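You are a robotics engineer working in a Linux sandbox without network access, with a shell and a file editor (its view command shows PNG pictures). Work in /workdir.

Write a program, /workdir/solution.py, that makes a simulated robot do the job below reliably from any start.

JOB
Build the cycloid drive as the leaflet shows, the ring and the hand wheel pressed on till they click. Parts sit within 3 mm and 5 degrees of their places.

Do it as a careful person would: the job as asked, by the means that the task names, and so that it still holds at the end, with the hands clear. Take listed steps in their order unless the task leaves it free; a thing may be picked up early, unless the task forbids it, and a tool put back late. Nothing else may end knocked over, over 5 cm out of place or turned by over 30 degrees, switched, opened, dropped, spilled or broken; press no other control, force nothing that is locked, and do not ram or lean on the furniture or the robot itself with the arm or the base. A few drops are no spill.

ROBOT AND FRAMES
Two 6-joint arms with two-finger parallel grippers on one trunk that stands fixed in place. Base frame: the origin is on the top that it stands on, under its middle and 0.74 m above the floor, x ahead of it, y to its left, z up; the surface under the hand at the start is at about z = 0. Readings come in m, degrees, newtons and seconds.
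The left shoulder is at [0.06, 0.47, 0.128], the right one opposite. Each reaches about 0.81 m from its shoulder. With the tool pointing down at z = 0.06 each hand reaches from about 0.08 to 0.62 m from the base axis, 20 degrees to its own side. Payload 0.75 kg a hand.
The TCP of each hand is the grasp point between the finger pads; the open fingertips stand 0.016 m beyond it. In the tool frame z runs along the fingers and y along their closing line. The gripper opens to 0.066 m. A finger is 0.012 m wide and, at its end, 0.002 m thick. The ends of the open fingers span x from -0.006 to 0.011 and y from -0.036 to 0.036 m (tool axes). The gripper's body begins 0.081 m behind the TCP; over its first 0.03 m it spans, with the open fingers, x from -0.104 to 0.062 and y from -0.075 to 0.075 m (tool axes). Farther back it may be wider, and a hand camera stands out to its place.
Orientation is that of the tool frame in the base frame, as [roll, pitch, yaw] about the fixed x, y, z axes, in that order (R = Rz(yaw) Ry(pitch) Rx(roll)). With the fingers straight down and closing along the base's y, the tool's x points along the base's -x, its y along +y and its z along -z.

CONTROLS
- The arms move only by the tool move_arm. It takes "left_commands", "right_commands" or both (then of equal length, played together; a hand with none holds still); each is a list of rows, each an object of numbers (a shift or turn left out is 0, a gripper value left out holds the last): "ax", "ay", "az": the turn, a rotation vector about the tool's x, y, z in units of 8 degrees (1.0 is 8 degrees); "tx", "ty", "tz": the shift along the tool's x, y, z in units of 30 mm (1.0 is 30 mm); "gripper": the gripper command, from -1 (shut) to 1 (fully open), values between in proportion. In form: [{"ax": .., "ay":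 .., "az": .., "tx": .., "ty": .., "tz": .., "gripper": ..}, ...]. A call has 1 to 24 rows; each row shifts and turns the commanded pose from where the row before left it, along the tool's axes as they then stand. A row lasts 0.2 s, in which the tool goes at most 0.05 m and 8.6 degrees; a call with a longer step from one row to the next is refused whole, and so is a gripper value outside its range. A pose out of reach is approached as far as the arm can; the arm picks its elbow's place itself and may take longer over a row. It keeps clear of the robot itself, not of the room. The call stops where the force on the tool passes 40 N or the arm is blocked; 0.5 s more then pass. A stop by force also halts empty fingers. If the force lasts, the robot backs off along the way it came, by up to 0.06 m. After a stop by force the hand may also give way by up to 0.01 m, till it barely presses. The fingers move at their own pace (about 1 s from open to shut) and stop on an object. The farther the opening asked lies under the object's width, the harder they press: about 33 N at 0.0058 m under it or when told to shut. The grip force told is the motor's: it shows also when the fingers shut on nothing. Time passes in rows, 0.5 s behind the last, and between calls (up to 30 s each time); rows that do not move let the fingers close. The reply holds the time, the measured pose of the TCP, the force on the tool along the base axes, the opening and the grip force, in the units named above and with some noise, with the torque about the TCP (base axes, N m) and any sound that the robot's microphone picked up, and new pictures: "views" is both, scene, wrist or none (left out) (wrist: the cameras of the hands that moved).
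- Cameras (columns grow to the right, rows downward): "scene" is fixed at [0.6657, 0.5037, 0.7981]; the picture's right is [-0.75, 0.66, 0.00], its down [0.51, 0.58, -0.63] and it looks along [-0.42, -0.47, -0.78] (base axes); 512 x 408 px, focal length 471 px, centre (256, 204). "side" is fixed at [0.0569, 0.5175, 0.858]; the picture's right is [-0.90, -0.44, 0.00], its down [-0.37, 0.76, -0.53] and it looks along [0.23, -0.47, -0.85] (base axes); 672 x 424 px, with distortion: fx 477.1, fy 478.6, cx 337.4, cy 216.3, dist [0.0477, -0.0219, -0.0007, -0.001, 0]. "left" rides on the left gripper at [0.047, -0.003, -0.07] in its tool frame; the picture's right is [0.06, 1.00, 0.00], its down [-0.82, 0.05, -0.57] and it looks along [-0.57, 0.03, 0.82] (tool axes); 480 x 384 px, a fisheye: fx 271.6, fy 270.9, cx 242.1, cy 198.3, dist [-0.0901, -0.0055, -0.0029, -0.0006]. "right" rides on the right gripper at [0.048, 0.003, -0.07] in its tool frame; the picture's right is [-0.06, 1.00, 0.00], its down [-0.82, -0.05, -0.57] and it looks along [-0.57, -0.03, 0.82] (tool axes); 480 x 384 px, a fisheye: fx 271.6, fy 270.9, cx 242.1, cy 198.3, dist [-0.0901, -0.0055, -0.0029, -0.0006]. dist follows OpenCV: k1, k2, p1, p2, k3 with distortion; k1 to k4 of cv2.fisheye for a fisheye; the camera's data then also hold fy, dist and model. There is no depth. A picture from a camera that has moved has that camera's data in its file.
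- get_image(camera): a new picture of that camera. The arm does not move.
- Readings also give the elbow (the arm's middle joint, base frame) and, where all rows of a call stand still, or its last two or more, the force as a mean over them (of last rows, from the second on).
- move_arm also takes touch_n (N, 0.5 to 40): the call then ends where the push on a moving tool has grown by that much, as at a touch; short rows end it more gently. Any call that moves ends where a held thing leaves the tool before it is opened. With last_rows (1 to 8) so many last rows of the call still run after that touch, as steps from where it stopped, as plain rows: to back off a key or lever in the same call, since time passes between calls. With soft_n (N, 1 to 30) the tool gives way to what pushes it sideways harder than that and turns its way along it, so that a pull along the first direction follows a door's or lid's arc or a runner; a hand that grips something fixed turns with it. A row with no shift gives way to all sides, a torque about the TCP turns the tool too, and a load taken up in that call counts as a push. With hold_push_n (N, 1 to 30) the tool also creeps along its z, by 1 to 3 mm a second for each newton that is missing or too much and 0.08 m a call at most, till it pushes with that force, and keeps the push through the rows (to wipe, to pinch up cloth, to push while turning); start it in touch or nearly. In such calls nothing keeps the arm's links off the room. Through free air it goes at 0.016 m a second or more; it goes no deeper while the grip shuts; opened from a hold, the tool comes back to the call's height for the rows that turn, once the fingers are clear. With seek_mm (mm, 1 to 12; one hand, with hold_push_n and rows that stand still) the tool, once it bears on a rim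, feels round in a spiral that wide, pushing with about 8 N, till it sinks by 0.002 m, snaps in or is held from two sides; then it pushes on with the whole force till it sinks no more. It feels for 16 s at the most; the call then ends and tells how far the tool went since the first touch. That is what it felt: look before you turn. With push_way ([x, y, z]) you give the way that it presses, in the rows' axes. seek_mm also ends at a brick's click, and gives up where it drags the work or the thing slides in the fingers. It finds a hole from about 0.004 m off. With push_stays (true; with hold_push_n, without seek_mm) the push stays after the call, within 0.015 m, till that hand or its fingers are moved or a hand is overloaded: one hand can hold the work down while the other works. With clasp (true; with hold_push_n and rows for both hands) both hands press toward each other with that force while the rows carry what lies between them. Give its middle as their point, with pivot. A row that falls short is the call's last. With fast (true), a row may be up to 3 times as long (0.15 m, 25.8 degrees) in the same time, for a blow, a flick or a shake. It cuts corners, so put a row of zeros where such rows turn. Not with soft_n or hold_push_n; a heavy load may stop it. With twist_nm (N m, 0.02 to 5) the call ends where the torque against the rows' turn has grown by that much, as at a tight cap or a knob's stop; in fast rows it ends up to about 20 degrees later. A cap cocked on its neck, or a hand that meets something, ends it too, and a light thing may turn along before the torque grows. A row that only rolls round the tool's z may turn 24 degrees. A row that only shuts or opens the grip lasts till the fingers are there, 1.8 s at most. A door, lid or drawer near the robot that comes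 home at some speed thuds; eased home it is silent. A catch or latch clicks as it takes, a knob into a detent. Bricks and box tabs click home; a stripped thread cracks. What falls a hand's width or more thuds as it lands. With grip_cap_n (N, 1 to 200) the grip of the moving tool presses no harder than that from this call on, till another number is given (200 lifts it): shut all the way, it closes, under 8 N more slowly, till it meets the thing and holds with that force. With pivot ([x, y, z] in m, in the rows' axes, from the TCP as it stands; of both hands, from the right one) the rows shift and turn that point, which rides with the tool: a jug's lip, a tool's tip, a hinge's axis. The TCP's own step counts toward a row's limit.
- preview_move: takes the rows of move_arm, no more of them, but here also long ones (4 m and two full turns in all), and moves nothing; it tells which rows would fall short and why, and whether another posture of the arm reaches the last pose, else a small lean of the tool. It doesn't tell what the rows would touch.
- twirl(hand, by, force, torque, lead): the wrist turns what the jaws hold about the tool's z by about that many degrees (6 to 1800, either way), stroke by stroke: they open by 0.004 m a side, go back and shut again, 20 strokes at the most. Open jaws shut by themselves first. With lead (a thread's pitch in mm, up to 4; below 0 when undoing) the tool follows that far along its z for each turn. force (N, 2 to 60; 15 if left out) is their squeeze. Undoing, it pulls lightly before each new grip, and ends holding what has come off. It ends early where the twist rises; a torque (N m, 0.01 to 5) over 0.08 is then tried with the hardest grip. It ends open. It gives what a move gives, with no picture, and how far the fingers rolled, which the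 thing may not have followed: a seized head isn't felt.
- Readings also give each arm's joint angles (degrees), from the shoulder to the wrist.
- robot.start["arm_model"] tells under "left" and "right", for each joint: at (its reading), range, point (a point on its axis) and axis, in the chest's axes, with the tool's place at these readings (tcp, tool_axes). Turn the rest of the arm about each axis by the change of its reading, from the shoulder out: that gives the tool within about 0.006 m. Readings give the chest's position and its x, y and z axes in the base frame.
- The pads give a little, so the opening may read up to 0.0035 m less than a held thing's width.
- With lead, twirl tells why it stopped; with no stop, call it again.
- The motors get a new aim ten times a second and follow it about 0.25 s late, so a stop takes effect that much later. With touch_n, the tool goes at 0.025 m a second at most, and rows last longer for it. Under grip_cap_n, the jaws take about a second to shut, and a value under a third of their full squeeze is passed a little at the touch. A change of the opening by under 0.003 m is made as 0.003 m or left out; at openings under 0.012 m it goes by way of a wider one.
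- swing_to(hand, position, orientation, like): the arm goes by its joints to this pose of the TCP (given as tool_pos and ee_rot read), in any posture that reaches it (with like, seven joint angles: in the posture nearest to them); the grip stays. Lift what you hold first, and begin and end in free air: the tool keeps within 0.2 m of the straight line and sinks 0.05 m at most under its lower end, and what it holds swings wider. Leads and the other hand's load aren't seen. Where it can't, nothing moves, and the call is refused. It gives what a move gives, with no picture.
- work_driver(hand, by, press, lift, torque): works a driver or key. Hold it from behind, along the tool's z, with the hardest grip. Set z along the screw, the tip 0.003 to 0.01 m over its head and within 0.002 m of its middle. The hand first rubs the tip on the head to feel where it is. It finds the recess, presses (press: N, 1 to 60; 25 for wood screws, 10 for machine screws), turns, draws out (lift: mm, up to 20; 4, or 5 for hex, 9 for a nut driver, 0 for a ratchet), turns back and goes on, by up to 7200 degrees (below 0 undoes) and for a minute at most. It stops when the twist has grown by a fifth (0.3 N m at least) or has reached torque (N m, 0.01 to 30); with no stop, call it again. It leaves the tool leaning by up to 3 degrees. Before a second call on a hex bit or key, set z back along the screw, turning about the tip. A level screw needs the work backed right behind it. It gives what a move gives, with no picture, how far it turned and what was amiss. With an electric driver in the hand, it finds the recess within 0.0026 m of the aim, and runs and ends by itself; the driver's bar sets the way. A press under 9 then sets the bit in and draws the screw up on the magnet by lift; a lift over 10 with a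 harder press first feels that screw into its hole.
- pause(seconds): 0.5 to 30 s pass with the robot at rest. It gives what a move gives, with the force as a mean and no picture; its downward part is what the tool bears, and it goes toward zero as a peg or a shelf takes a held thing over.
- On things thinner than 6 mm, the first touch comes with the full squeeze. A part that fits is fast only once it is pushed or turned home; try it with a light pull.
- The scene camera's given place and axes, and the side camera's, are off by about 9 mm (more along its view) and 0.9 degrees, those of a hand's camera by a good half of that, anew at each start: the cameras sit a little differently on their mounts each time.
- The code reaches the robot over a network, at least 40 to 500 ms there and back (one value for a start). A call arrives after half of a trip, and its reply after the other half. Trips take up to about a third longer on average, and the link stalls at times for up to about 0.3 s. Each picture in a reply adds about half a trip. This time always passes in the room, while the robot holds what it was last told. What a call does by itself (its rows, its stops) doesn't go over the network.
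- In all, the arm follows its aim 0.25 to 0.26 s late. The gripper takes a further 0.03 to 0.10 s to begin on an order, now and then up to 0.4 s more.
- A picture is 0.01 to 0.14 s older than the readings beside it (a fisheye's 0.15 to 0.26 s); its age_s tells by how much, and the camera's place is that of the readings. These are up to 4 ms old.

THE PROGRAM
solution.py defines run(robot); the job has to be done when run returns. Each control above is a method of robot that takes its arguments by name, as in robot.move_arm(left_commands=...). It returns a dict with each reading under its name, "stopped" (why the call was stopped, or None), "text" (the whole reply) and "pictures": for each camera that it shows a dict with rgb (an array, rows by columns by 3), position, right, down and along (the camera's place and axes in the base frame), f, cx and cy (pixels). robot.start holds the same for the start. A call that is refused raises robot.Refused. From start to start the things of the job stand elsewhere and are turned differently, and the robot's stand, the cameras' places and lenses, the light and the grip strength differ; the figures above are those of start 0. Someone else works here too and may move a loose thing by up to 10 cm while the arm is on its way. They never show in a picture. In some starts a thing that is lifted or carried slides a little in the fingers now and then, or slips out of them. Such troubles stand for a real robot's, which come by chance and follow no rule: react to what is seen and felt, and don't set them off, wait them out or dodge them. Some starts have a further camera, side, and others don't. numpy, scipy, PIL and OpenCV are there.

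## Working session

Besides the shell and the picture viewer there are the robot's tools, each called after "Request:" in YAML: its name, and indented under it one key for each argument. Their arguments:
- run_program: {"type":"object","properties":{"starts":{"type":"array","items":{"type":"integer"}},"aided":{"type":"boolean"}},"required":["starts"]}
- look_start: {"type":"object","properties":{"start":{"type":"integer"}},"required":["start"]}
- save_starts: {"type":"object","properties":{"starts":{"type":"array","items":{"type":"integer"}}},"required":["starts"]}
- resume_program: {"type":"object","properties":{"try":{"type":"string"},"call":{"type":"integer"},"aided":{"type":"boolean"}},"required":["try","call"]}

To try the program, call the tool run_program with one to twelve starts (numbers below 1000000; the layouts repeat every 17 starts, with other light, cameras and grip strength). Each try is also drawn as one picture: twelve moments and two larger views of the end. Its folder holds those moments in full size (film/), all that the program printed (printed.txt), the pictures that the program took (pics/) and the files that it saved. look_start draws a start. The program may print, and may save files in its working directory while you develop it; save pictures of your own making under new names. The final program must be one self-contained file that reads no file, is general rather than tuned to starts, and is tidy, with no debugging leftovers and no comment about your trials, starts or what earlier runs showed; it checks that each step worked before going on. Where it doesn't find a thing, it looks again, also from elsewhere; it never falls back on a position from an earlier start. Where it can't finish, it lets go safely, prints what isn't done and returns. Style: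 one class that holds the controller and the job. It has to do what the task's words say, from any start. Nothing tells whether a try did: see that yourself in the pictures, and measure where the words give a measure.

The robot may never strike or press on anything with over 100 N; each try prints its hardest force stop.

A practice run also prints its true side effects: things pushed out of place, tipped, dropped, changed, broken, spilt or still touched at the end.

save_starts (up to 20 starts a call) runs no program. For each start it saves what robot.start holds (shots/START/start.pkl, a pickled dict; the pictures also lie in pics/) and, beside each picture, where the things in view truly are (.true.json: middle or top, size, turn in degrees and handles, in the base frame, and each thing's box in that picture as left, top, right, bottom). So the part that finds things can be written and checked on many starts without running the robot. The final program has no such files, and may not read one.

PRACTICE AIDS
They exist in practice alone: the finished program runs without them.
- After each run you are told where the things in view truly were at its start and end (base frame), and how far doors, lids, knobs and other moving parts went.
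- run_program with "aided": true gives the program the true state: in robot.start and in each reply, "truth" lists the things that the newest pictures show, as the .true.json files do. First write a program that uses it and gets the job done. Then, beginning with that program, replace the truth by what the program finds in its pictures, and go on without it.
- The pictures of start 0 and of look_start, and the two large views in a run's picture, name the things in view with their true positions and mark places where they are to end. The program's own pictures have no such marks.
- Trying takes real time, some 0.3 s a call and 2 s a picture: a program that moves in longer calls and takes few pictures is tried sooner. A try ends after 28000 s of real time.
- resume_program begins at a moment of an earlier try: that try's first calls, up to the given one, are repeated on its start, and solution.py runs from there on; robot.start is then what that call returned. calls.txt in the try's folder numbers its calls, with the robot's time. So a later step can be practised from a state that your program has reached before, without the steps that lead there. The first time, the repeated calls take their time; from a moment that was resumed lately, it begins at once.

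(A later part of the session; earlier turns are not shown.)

View /workdir/dev/g.png

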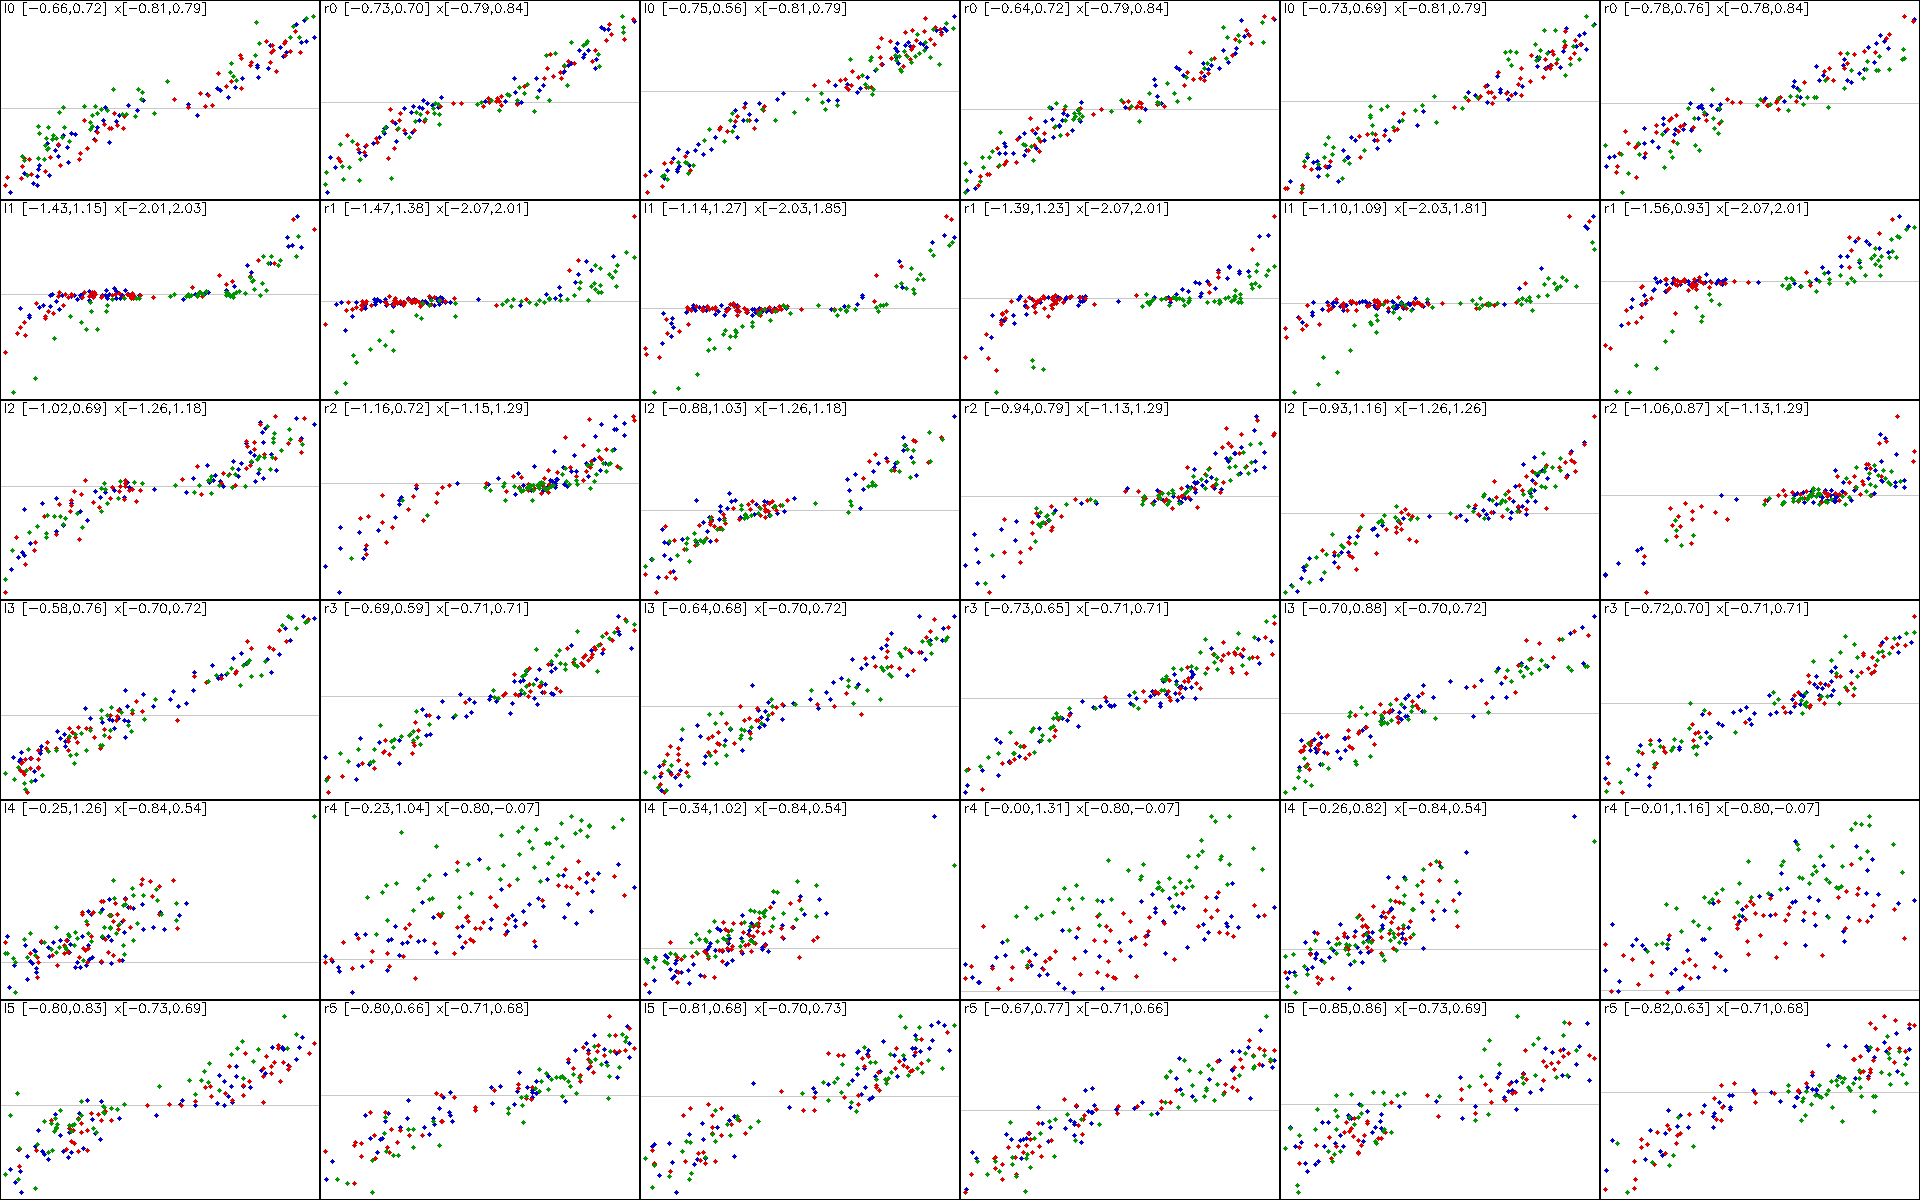

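```bash
cd /workdir; ls; ls dev; wc -l dev/*.py; cat dev/vis0.py
```

```text
dev
pics
runs
shots
solution.py
start0
base0.py
basefits.pkl
basefits2.pkl
basefits3.pkl
errmodel.py
fitbase.py
fitbase2.py
fitbase3.py
fitfinger.py
g.png
grid.py
kin0.py
m0.png
m1.png
mont.py
plot.py
showlog.py
survey.py
survey.txt
vis0.py
   47 dev/base0.py
   36 dev/errmodel.py
   34 dev/fitbase.py
   33 dev/fitbase2.py
   18 dev/fitbase3.py
   47 dev/fitfinger.py
    8 dev/grid.py
   22 dev/kin0.py
   11 dev/mont.py
   13 dev/plot.py
   13 dev/showlog.py
   11 dev/survey.py
  107 dev/vis0.py
  400 total
import numpy as np, cv2
from types import SimpleNamespace as NS
from scipy.spatial.transform import Rotation as Rot
np.set_printoptions(precision=3, suppress=True, linewidth=170)
MM=1e-3
def pose(p=(0,0,0),rv=(0,0,0)):
    T=np.eye(4); T[:3,:3]=cv2.Rodrigues(np.array(rv,float))[0]; T[:3,3]=p; return T
def twist(x): return pose(x[:3],x[3:6])
def flat(x,y,yaw=0.,z=0.): return pose((x,y,z),(0,0,yaw))
def inv(T):
    I=np.eye(4); I[:3,:3]=T[:3,:3].T; I[:3,3]=-T[:3,:3].T@T[:3,3]; return I
def carry(T,P): return np.asarray(P)@T[:3,:3].T+T[:3,3]
def rotvec(R): return Rot.from_matrix(R[:3,:3]).as_rotvec()
def untwist(T): return np.r_[T[:3,3],rotvec(T)]
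def make_view(pic):
    T=np.eye(4); T[:3,:3]=Rot.from_matrix(np.array([pic['right'],pic['down'],pic['along']]).T).as_matrix(); T[:3,3]=pic['position']
    return NS(rgb=pic['rgb'].astype(np.float32),T=T,f=np.array([pic['f'],pic.get('fy',pic['f'])]),c=np.array([pic['cx'],pic['cy']]),
              dist=np.array(pic.get('dist',np.zeros(5))),fisheye=pic.get('model')=='fisheye')
def project(v,P):
    P=np.asarray(P); k=v.dist
    if v.fisheye:
        r=np.maximum(np.hypot(P[...,0],P[...,1]),1e-9); a=np.minimum(np.arctan2(r,P[...,2]),1.3); s=a*a
        xy=P[...,:2]*(a*(1+s*(k[0]+s*(k[1]+s*(k[2]+s*k[3]))))/r)[...,None]
    else:
        xy=P[...,:2]/np.maximum(P[...,2:],1e-3); x,y=xy[...,0],xy[...,1]; s=np.minimum(x*x+y*y,2.)
        g=1+s*(k[0]+s*(k[1]+s*k[4]))
        xy=np.stack([x*g+2*k[2]*x*y+k[3]*(s+2*x*x),y*g+k[2]*(s+2*y*y)+2*k[3]*x*y],-1)
    return xy*v.f+v.c
def rays(v,uv):
    uv=np.asarray(uv,float).reshape(-1,1,2); K=np.array([[v.f[0],0,v.c[0]],[0,v.f[1],v.c[1]],[0,0,1]])
    xy=(cv2.fisheye.undistortPoints if v.fisheye else cv2.undistortPoints)(uv,K,v.dist).reshape(-1,2)
    d=np.c_[xy,np.ones(len(xy))]; return d/np.linalg.norm(d,axis=1)[:,None]
def sample(img,uv):
    uv=np.asarray(uv,np.float32); return cv2.remap(img,uv[...,0],uv[...,1],cv2.INTER_CUBIC,borderMode=cv2.BORDER_REPLICATE)
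def circle(r,x=0,y=0,n=None):
    n=n or int(np.clip(r*3.5,20,110)); a=np.arange(n)*2*np.pi/n
    return np.c_[x+r*np.cos(a),y+r*np.sin(a)]
def polygon(c,step=3.):
    c=np.array(c,float); out=[]
    for a,b in zip(c,np.roll(c,-1,0)):
        n=max(2,int(np.linalg.norm(b-a)/step)); out.append(a+(b-a)*(np.arange(n)/n)[:,None])
    return np.vstack(out)
def prism(loops,z0,z1,hue=None,edges='tbv'):
    """loops in mm, first is the outline (anticlockwise), the others are holes"""
    loops=[loops[0]]+[l[::-1] for l in loops[1:]]
    lo=loops[0].min(0)-1; img=np.zeros(np.ceil((loops[0].max(0)+1-lo)*5).astype(int)[::-1]+1,np.uint8)
    cv2.fillPoly(img,[np.round((l-lo)*5*16).astype(np.int32) for l in loops],1,shift=4)
    xy=np.vstack(loops)*MM; tan=np.vstack([np.roll(l,-1,0)-np.roll(l,1,0) for l in loops]); tan/=np.linalg.norm(tan,axis=1)[:,None]
    return NS(xy=xy,tan=tan,nrm=np.c_[tan[:,1],-tan[:,0]],z0=z0*MM,z1=z1*MM,img=img,lo=lo*MM,hue=None if hue is None else np.array(hue,np.float32),edges=edges,n0=len(loops[0]),loop=np.concatenate([np.full(len(l),i) for i,l in enumerate(loops)]))
def hidden(body,P,eye):
    out=np.zeros(len(P),bool); d=eye-P
    for s in body:
        z=np.maximum(P[:,2:]+3e-4,s.z0)+np.linspace(0,1,14)*(s.z1-np.maximum(P[:,2:]+3e-4,s.z0))
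        t=(z-P[:,2:])/d[:,2:]
        ij=np.round((P[:,None,:2]+t[...,None]*d[:,None,:2]-s.lo)*5000).astype(int)
        hit=s.img[np.clip(ij[...,1],0,s.img.shape[0]-1),np.clip(ij[...,0],0,s.img.shape[1]-1)]
        out|=hit.any(1)&(P[:,2]+3e-4<s.z1)
    return out
def edges_of(body,eye):
    P,T,N,H,K=[],[],[],[],[]
    for si,s in enumerate(body):
        if s.hue is None: continue
        to=eye[:2]-s.xy; face=(to*s.nrm).sum(1)/np.linalg.norm(to,axis=1)
        z=np.zeros((len(s.xy),1)); tan=np.c_[s.tan,z]; nrm=np.c_[s.nrm,z]
        def add(p,t,n,k): P.append(p);T.append(t);N.append(n);H.append(np.tile(s.hue,(len(p),1)));K.append(np.c_[np.full(len(p),si),np.full(len(p),'tcbv'.index(k[0])),k[1]])
        for kind,m,zz in(('t',face<=0,s.z1),('c',face>0,s.z1),('b',face>0,s.z0)):
            if kind in s.edges: add(np.c_[s.xy,z+zz][m],tan[m],nrm[m],(kind,s.loop[m]))
        if 'v' in s.edges:
            f=face[:s.n0]; g=np.roll(f,-1)
            for i in np.nonzero(f*g<0)[0]:
                j=(i+1)%s.n0; w=f[i]/(f[i]-g[i]); zs=np.arange(s.z0+1.5*MM,s.z1-MM,1.5*MM); o=np.ones((len(zs),1))
                add(np.c_[o*(s.xy[i]*(1-w)+s.xy[j]*w),zs],o*[0,0,1.],o*(nrm[i]*(1-w)+nrm[j]*w),('v',np.zeros(len(zs))))
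    return NS(P=np.vstack(P),T=np.vstack(T),N=np.vstack(N),hue=np.vstack(H),kind=np.vstack(K).astype(int))
def find_edges(v,e,T,span,floor=6.):
    uv=project(v,carry(T,e.P)); t=project(v,carry(T,e.P+1e-4*e.T))-uv; n=np.c_[t[:,1],-t[:,0]]; n/=np.linalg.norm(n,axis=1)[:,None]+1e-12
    n*=np.sign(((project(v,carry(T,e.P+1e-4*e.N))-uv)*n).sum(1))[:,None]
    step=0.5 if span<6 else 1.; s=np.arange(-span-1.5,span+1.51,step); side=np.c_[-n[:,1],n[:,0]]
    line=uv[:,None]+s[None,:,None]*n[:,None]
    prof=sum(sample(v.rgb,line+k*side[:,None]) for k in(-1,0,1))/3
    f=(prof*e.hue[:,None]).sum(2); w=int(round(1/step)); g=(f[:,:-2*w]-f[:,2*w:])/2; s=s[w:-w]
    peak=(g[:,1:-1]>=g[:,:-2])&(g[:,1:-1]>g[:,2:])
    sc=np.where(peak,g[:,1:-1],0)*np.exp(-0.5*(s[1:-1]/span)**2); i=sc.argmax(1)+1; r=np.arange(len(i))
    a,b,c=g[r,i-1],g[r,i],g[r,i+1]; off=s[i]+step*np.clip(0.5*(a-c)/np.minimum(a-2*b+c,-1e-6),-1,1)
    return uv,n,off,np.where(sc.max(1)>0,b,0)
def subset(e,m): return NS(**{k:x[m] for k,x in vars(e).items()})
def draw(v,e,T,path=None,sc=2,ok=None):
    im=cv2.resize((255*(v.rgb[...,::-1]/255)**0.7).astype(np.uint8),None,fx=sc,fy=sc,interpolation=cv2.INTER_CUBIC)
    for k,p in enumerate((project(v,carry(T,e.P))+0.5)*sc-0.5): cv2.circle(im,tuple(np.round(p*16).astype(int)),12,(0,0,255) if ok is None or ok[k] else (255,0,0),-1,cv2.LINE_AA,4)
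    return im
DARK=(-.33,-.34,-.33); LIGHT=(.33,.34,.33)
def fit(v,body,T,spans=(25,12,6,3,2,2),mask=None,sig=(.02,.02,.02,.1,.1,.1),floor=6.):
    T0=T; x=np.zeros(6)
    for span in spans:
        T=T0@twist(x); eye=inv(T)[:3,3]; e=edges_of(body,eye); e=subset(e,~hidden(body,e.P+4e-4*e.N,eye))
        uv=project(v,carry(T,e.P)); ij=np.clip(np.round(uv).astype(int),0,[479,383])
        m=(uv>3).all(1)&(uv<[476,380]).all(1)&(np.linalg.norm(uv-v.c,axis=1)<245)
        if mask is not None: m&=mask[ij[:,1],ij[:,0]]==0
        e=subset(e,m)
        if m.sum()<12: return None
        uv,n,off,g=find_edges(v,e,T,span); goal=uv+n*off[:,None]
        res=lambda x:((project(v,carry(T0@twist(x),e.P))-goal)*n).sum(1)
        for it in range(4):
            r=res(x); J=np.stack([(res(x+d*1e-5)-r)/1e-5 for d in np.eye(6)],1)
            s=max(0.3,span/6); w=(g>floor)/(1+(r/s)**2)/s**2
            H=J.T@(w[:,None]*J)+np.diag(1/np.square(sig)); x=x-np.linalg.solve(H,J.T@(w*r)+x/np.square(sig))
    r=res(x); ok=(g>floor)&(abs(r)<1)
    return NS(T=T0@twist(x),e=e,r=r,ok=ok,g=g,cov=np.linalg.inv(H),goal=goal,n=n)
```

```bash
cd /workdir; cat dev/kin0.py; cat dev/base0.py; cat dev/fitfinger.py; cat dev/errmodel.py
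```

```text
import numpy as np
from vis0 import *
SH={'left':np.array([0.06,0.47,0.128]),'right':np.array([0.06,-0.47,0.128])}
def rz(a): c,s=np.cos(a),np.sin(a); return np.array([[c,-s,0],[s,c,0],[0,0,1]])
def ry(a): c,s=np.cos(a),np.sin(a); return np.array([[c,0,s],[0,1,0],[-s,0,c]])
UP=np.array([0.05955,0,0.3]); L2=0.3; L3=0.19975
def chain(h,q):
    R1=rz(q[0]); R2=R1@ry(q[1]); R3=R2@ry(q[2]); R4=R3@rz(q[3]); R5=R4@ry(q[4]); R6=R5@rz(q[5])
    S=SH[h]; E=S+R2@UP; W=E+R3[:,2]*L2; T=np.eye(4); T[:3,:3]=R6; T[:3,3]=W+R6[:,2]*L3
    return T,np.array([R1[:,2],R1[:,1],R1[:,1],R3[:,2],R4[:,1],R5[:,2]]),np.array([S,S,E,W,W,W])
def fk(h,q): return chain(h,q)[0]
def ik(h,T):
    w=T[:3,3]-T[:3,2]*L3-SH[h]; a=np.arctan2(w[1],w[0]); r=np.hypot(w[0],w[1]); d=np.linalg.norm(w); L1=np.linalg.norm(UP); off=np.arctan2(UP[0],UP[2])
    bend=np.arccos(np.clip((d*d-L1*L1-L2*L2)/(2*L1*L2),-1,1))
    q2=np.arctan2(r,w[2])-np.arctan2(L2*np.sin(bend),L1+L2*np.cos(bend))-off; q3=bend+off
    M=(rz(a)@ry(q2+q3)).T@T[:3,:3]
    return np.array([a,q2,q3,np.arctan2(M[1,2],M[0,2]),np.arccos(M[2,2]),np.arctan2(M[2,1],-M[2,0])])
def read_T(r,h):
    T=np.eye(4); T[:3,:3]=Rot.from_euler('xyz',r[h+'_ee_rot'],degrees=True).as_matrix(); T[:3,3]=r[h+'_tool_pos']; return T
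def read_q(r,h):
    s=1 if h=='right' else -1
    return np.radians(np.array(r[h+'_joint angles'])[[0,1,3,4,5,6]]*[s,1,1,s,1,s])
import numpy as np, cv2, pickle, time
from scipy.spatial.transform import Rotation as Rot
np.set_printoptions(precision=4, suppress=True, linewidth=160)
def down(yaw=0., pitch=0., roll=0.):
    R0=np.array([[-1.,0,0],[0,1,0],[0,0,-1]])
    return Rot.from_euler('z',yaw,degrees=True).as_matrix()@Rot.from_euler('y',-pitch,degrees=True).as_matrix()@Rot.from_euler('x',roll,degrees=True).as_matrix()@R0
class Ctl:
    def __init__(s, robot):
        s.robot=robot; s.r=robot.start
        s.cmd={h:s.pose(h) for h in('left','right')}
        s.n=0; s.log=[]
    def pose(s,h):
        return np.array(s.r[h+'_tool_pos']), Rot.from_euler('xyz',s.r[h+'_ee_rot'],degrees=True).as_matrix()
    def rows(s,h,p,R,step=0.04,turn=8.,grip=None):
        p0,R0=s.cmd[h]; p=np.array(p,float)
        rv=Rot.from_matrix(R0.T@R).as_rotvec()
        n=max(1,int(np.ceil(max(np.linalg.norm(p-p0)/step,np.degrees(np.linalg.norm(rv))/turn))))
        out=[];Rc=R0
        for i in range(n):
            t=Rc.T@(p-p0)/n/0.03; a=np.degrees(rv)/n/8
            row=dict(tx=t[0],ty=t[1],tz=t[2],ax=a[0],ay=a[1],az=a[2])
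            row={k:float(v) for k,v in row.items()}
            if grip is not None: row['gripper']=grip
            out.append(row); Rc=Rc@Rot.from_rotvec(rv/n).as_matrix()
        s.cmd[h]=(p,R)
        return out
    def go(s,h,p,R,step=0.04,grip=None,still=0,**kw):
        rows=s.rows(h,p,R,step,grip=grip)+[{'tx':0.}]*still
        while rows:
            s.r=s.robot.move_arm(**{h+'_commands':rows[:24]},**kw); rows=rows[24:]
            if s.r['stopped']: print('STOP',s.r['stopped']); break
        s.show(h)
        return s.r
    def show(s,h):
        pm,Rm=s.pose(h); p,R=s.cmd[h]
        print(h,'t',s.r['time_s'],'cmd',p,'err mm',(pm-p)*1e3,'rot err',np.degrees(Rot.from_matrix(Rm@R.T).as_rotvec()).round(2),'F',s.r[h+'_force'],'gap',s.r[h+'_finger_gap'],s.r[h+'_finger_force'])
    def snap(s,cam,tag=''):
        r=s.robot.get_image(camera=cam)
        s.log.append((tag,cam,r)); 
        return r
    def save(s):
        pickle.dump(s.log,open('log.pkl','wb'))
SH={'left':np.array([0.06,0.47,0.128]),'right':np.array([0.06,-0.47,0.128])}
def reach(h,p,R): return np.linalg.norm(np.array(p)-0.2*R[:,2]-SH[h])
CAM=np.array([0.048,0,-0.07]); CAX=np.array([-0.57,0,0.82])
def view(target,dist,yaw,pitch):
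    R=down(yaw,pitch); return np.array(target)-R@CAX*dist-R@CAM, R
import sys,pickle; sys.path.insert(0,'dev')
from kin0 import *
names=['xa','xb','xc','yc','xe','ye','t','dgap']
p=np.array([6.5,-2,-22,1.5,14,14,1.,0])
def fedges(p,gap):
    xa,xb,xc,yc,xe,ye,t,dg=p; P=[];T=[];N=[]
    for s in(-1,1):
        for a,b,n,k in(((xb,0,16),(xc,yc,-30),(-1,-1,0),24),((xa,t,16),(xe,ye,-18),(1,1,1),24),((xa,0,16),(xb,0,16),(0,-1,1),6)):
            a,b=np.array(a,float),np.array(b,float); u=np.linspace(.15,.85,k)[:,None] if k<10 else np.linspace(.04,1,k)[:,None]
            P.append((a+(b-a)*u+[0,gap*500+dg,0])*[1,s,1]*MM); T.append(np.tile((b-a)/np.linalg.norm(b-a)*[1,s,1],(k,1))); N.append(np.tile(np.array(n)*[1,s,1],(k,1)))
    P=np.vstack(P); return NS(P=P,T=np.vstack(T),N=np.vstack(N)*1.,hue=np.tile(DARK,(len(P),1)).astype(np.float32))
groups=[]
for s in range(17):
    d=pickle.load(open(f'shots/{s}/start.pkl','rb'))
    for h in('left','right'):
        v=make_view(d['pictures'][h]); groups.append(NS(M=inv(read_T(d,h))@v.T,views=[(v,.066)],x=np.zeros(6),name=(s,h)))
L=pickle.load(open('runs/006_start3/log.pkl','rb'))
g=groups[7]
for i,gap in zip(range(7,12),(.066,.0495,.033,.0165,.0066)): g.views.append((make_view(L[i][2]['pictures']['right']),gap))
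def Tc(g,x): return inv(pose(x[:3])@g.M@pose((0,0,0),x[3:]))
for g in groups:
    v,gap=g.views[0]; e=fedges(p,gap); im=np.log(cv2.GaussianBlur(v.rgb.mean(2),(0,0),2)+20)
    grid=np.stack(np.meshgrid(*[np.arange(-12,13,1.5)*MM]*3),-1).reshape(-1,3); T=inv(g.M)
    uv,n,_,_=find_edges(v,e,T,2); uv=project(v,carry(T,e.P[None]-grid[:,None]))
    sc=(sample(im,uv+4*n)-sample(im,uv-4*n)).mean(1); g.x[:3]=grid[sc.argmax()]
sig=np.r_[[.005]*3,[.008]*3]
for span in(12,10,8,6,5,4,3,3,2,2,2):
    A=np.diag([1e-2]*7+[1e-2]); bb=np.zeros(len(p)); R=[]
    for g in groups:
        data=[]
        for v,gap in g.views:
            uv,n,off,gr=find_edges(v,fedges(p,gap),Tc(g,g.x),span); data.append((v,gap,uv+n*off[:,None],n,gr))
        res=lambda x,p:np.concatenate([((project(v,carry(Tc(g,x),fedges(p,gap).P))-goal)*n).sum(1) for v,gap,goal,n,gr in data]); gr=np.concatenate([d[4] for d in data])
        for it in range(2):
            r=res(g.x,p); Jp=np.stack([(res(g.x+d*1e-5,p)-r)/1e-5 for d in np.eye(6)],1); s=max(.3,span/5); w=(gr>8)/(1+(r/s)**2)/s**2
            H=Jp.T@(w[:,None]*Jp)+np.diag(1/sig**2); gp=Jp.T@(w*r)+g.x/sig**2
            if it==1:
                Js=np.stack([(res(g.x,p+d*1e-2)-r)/1e-2 for d in np.eye(len(p))],1); C=Jp.T@(w[:,None]*Js)
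                A+=Js.T@(w[:,None]*Js)-C.T@np.linalg.solve(H,C); bb+=Js.T@(w*r)-C.T@np.linalg.solve(H,gp); g.C=np.linalg.solve(H,C)
            g.x=g.x-np.linalg.solve(H,gp)
        R.append(np.median(abs(r)))
    dp=-np.linalg.solve(A,bb); p=p+dp
    for g in groups: g.x=g.x-g.C@dp
    print(span,p.round(2),np.percentile(R,[50,90,100]).round(2))
X=np.array([g.x for g in groups]); print(X.mean(0)*[1e3,1e3,1e3,57,57,57],X.std(0)*[1e3,1e3,1e3,57,57,57])
for i in(0,1,26,27): g=groups[i]; print(g.name,g.M[:3,:3].T@g.x[:3]*1e3,np.degrees(g.x[3:]))
g=groups[7]; cv2.imwrite('dev/g.png',np.vstack([np.hstack([draw(v,fedges(p,gap),Tc(g,g.x),sc=1.3) for v,gap in vs]) for vs in(g.views[:3],g.views[3:])]))
import sys,pickle; sys.path.insert(0,'dev')
from kin0 import *
from scipy.optimize import least_squares
out=pickle.load(open('dev/basefits3.pkl','rb'))
Bs={'007_start0':flat(.311,-.031,np.radians(-90)),'007_start13':flat(.323,.016,np.radians(-95))}
G=np.array([0,0,-1.])
def regs(h,q):
    T,ax,pt=chain(h,q); m=lambda i,v:ax[i]@np.cross(v,G)
    up=pt[2]-pt[1]; fo=pt[3]-pt[2]; z=T[:3,2]*.1; x=T[:3,0]*.1
    return [(1,m(1,up)),(1,m(1,fo)),(2,m(2,fo)),(2,m(2,z)),(3,m(3,z)),(4,m(4,z)),(3,m(3,x)),(4,m(4,x)),(5,m(5,x))],[(3,m(3,z)),(4,m(4,z))]
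for run in Bs:
  for h in('right','left'):
    D=[o for k,o in out.items() if k[0]==run and o[0]==h and o[4]>.78]
    Q=[ik(h,read_T(o[6],h)) for o in D]; M=[inv(fk(h,q))@o[2] for q,o in zip(Q,D)]; RG=[regs(h,q) for q in Q]
    Ls=[np.linalg.cholesky(np.linalg.inv(o[5]*4+np.diag([3e-4]*3+[1e-3]*3)**2)).T for o in D]
    for mode in(0,1,2):
        def errs(x):
            E=[]
            for o,q,m,(rg,sg) in zip(D,Q,M,RG):
                q=q+x[:6]
                if mode>0:
                    for (i,val),c in zip(rg,x[15:24]): q[i]+=c*val
                if mode>1:
                    for (i,val),c in zip(sg,x[24:26]): q[i]+=c*np.tanh(val/.005)
                C=fk(h,q)@m@twist(x[6:12]); B=Bs[run]@flat(*x[12:15])
                E.append(untwist(inv(inv(o[3])@Bs[run])@inv(C)@B))
            return np.array(E)
        sig=np.r_[[.05]*6,[.005]*3,[.01]*3,3e-4,3e-4,5e-3,[.3]*9,.05,.05]
        x=np.zeros(26); fun=lambda x:np.concatenate([L@e for L,e in zip(Ls,errs(x))])
        for it in range(5):
            r=fun(x); J=np.stack([(fun(x+d*1e-5)-r)/1e-5 for d in np.eye(26)],1)
            w=np.repeat(1/(1+(r.reshape(-1,6)**2).mean(1)/4),6) if it>1 else np.ones(len(r))
            x=x-np.linalg.solve(J.T@(w[:,None]*J)+np.diag(1/sig**2),J.T@(w*r)+x/sig**2)
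        E=errs(x); n=sum(o[1]=='rand' for o in D)
        print(run,h,mode,'rand',(E[:n].std(0)*[1e3,1e3,1e3,57,57,57]).round(2),'seq',(E[n:].std(0)*[1e3,1e3,1e3,57,57,57]).round(2))
        if mode>0: print('    off',np.degrees(x[:6]).round(1),'mount',(x[6:9]*1e3).round(1),np.degrees(x[9:12]).round(1),'flex',np.degrees(x[15:]).round(1))
```

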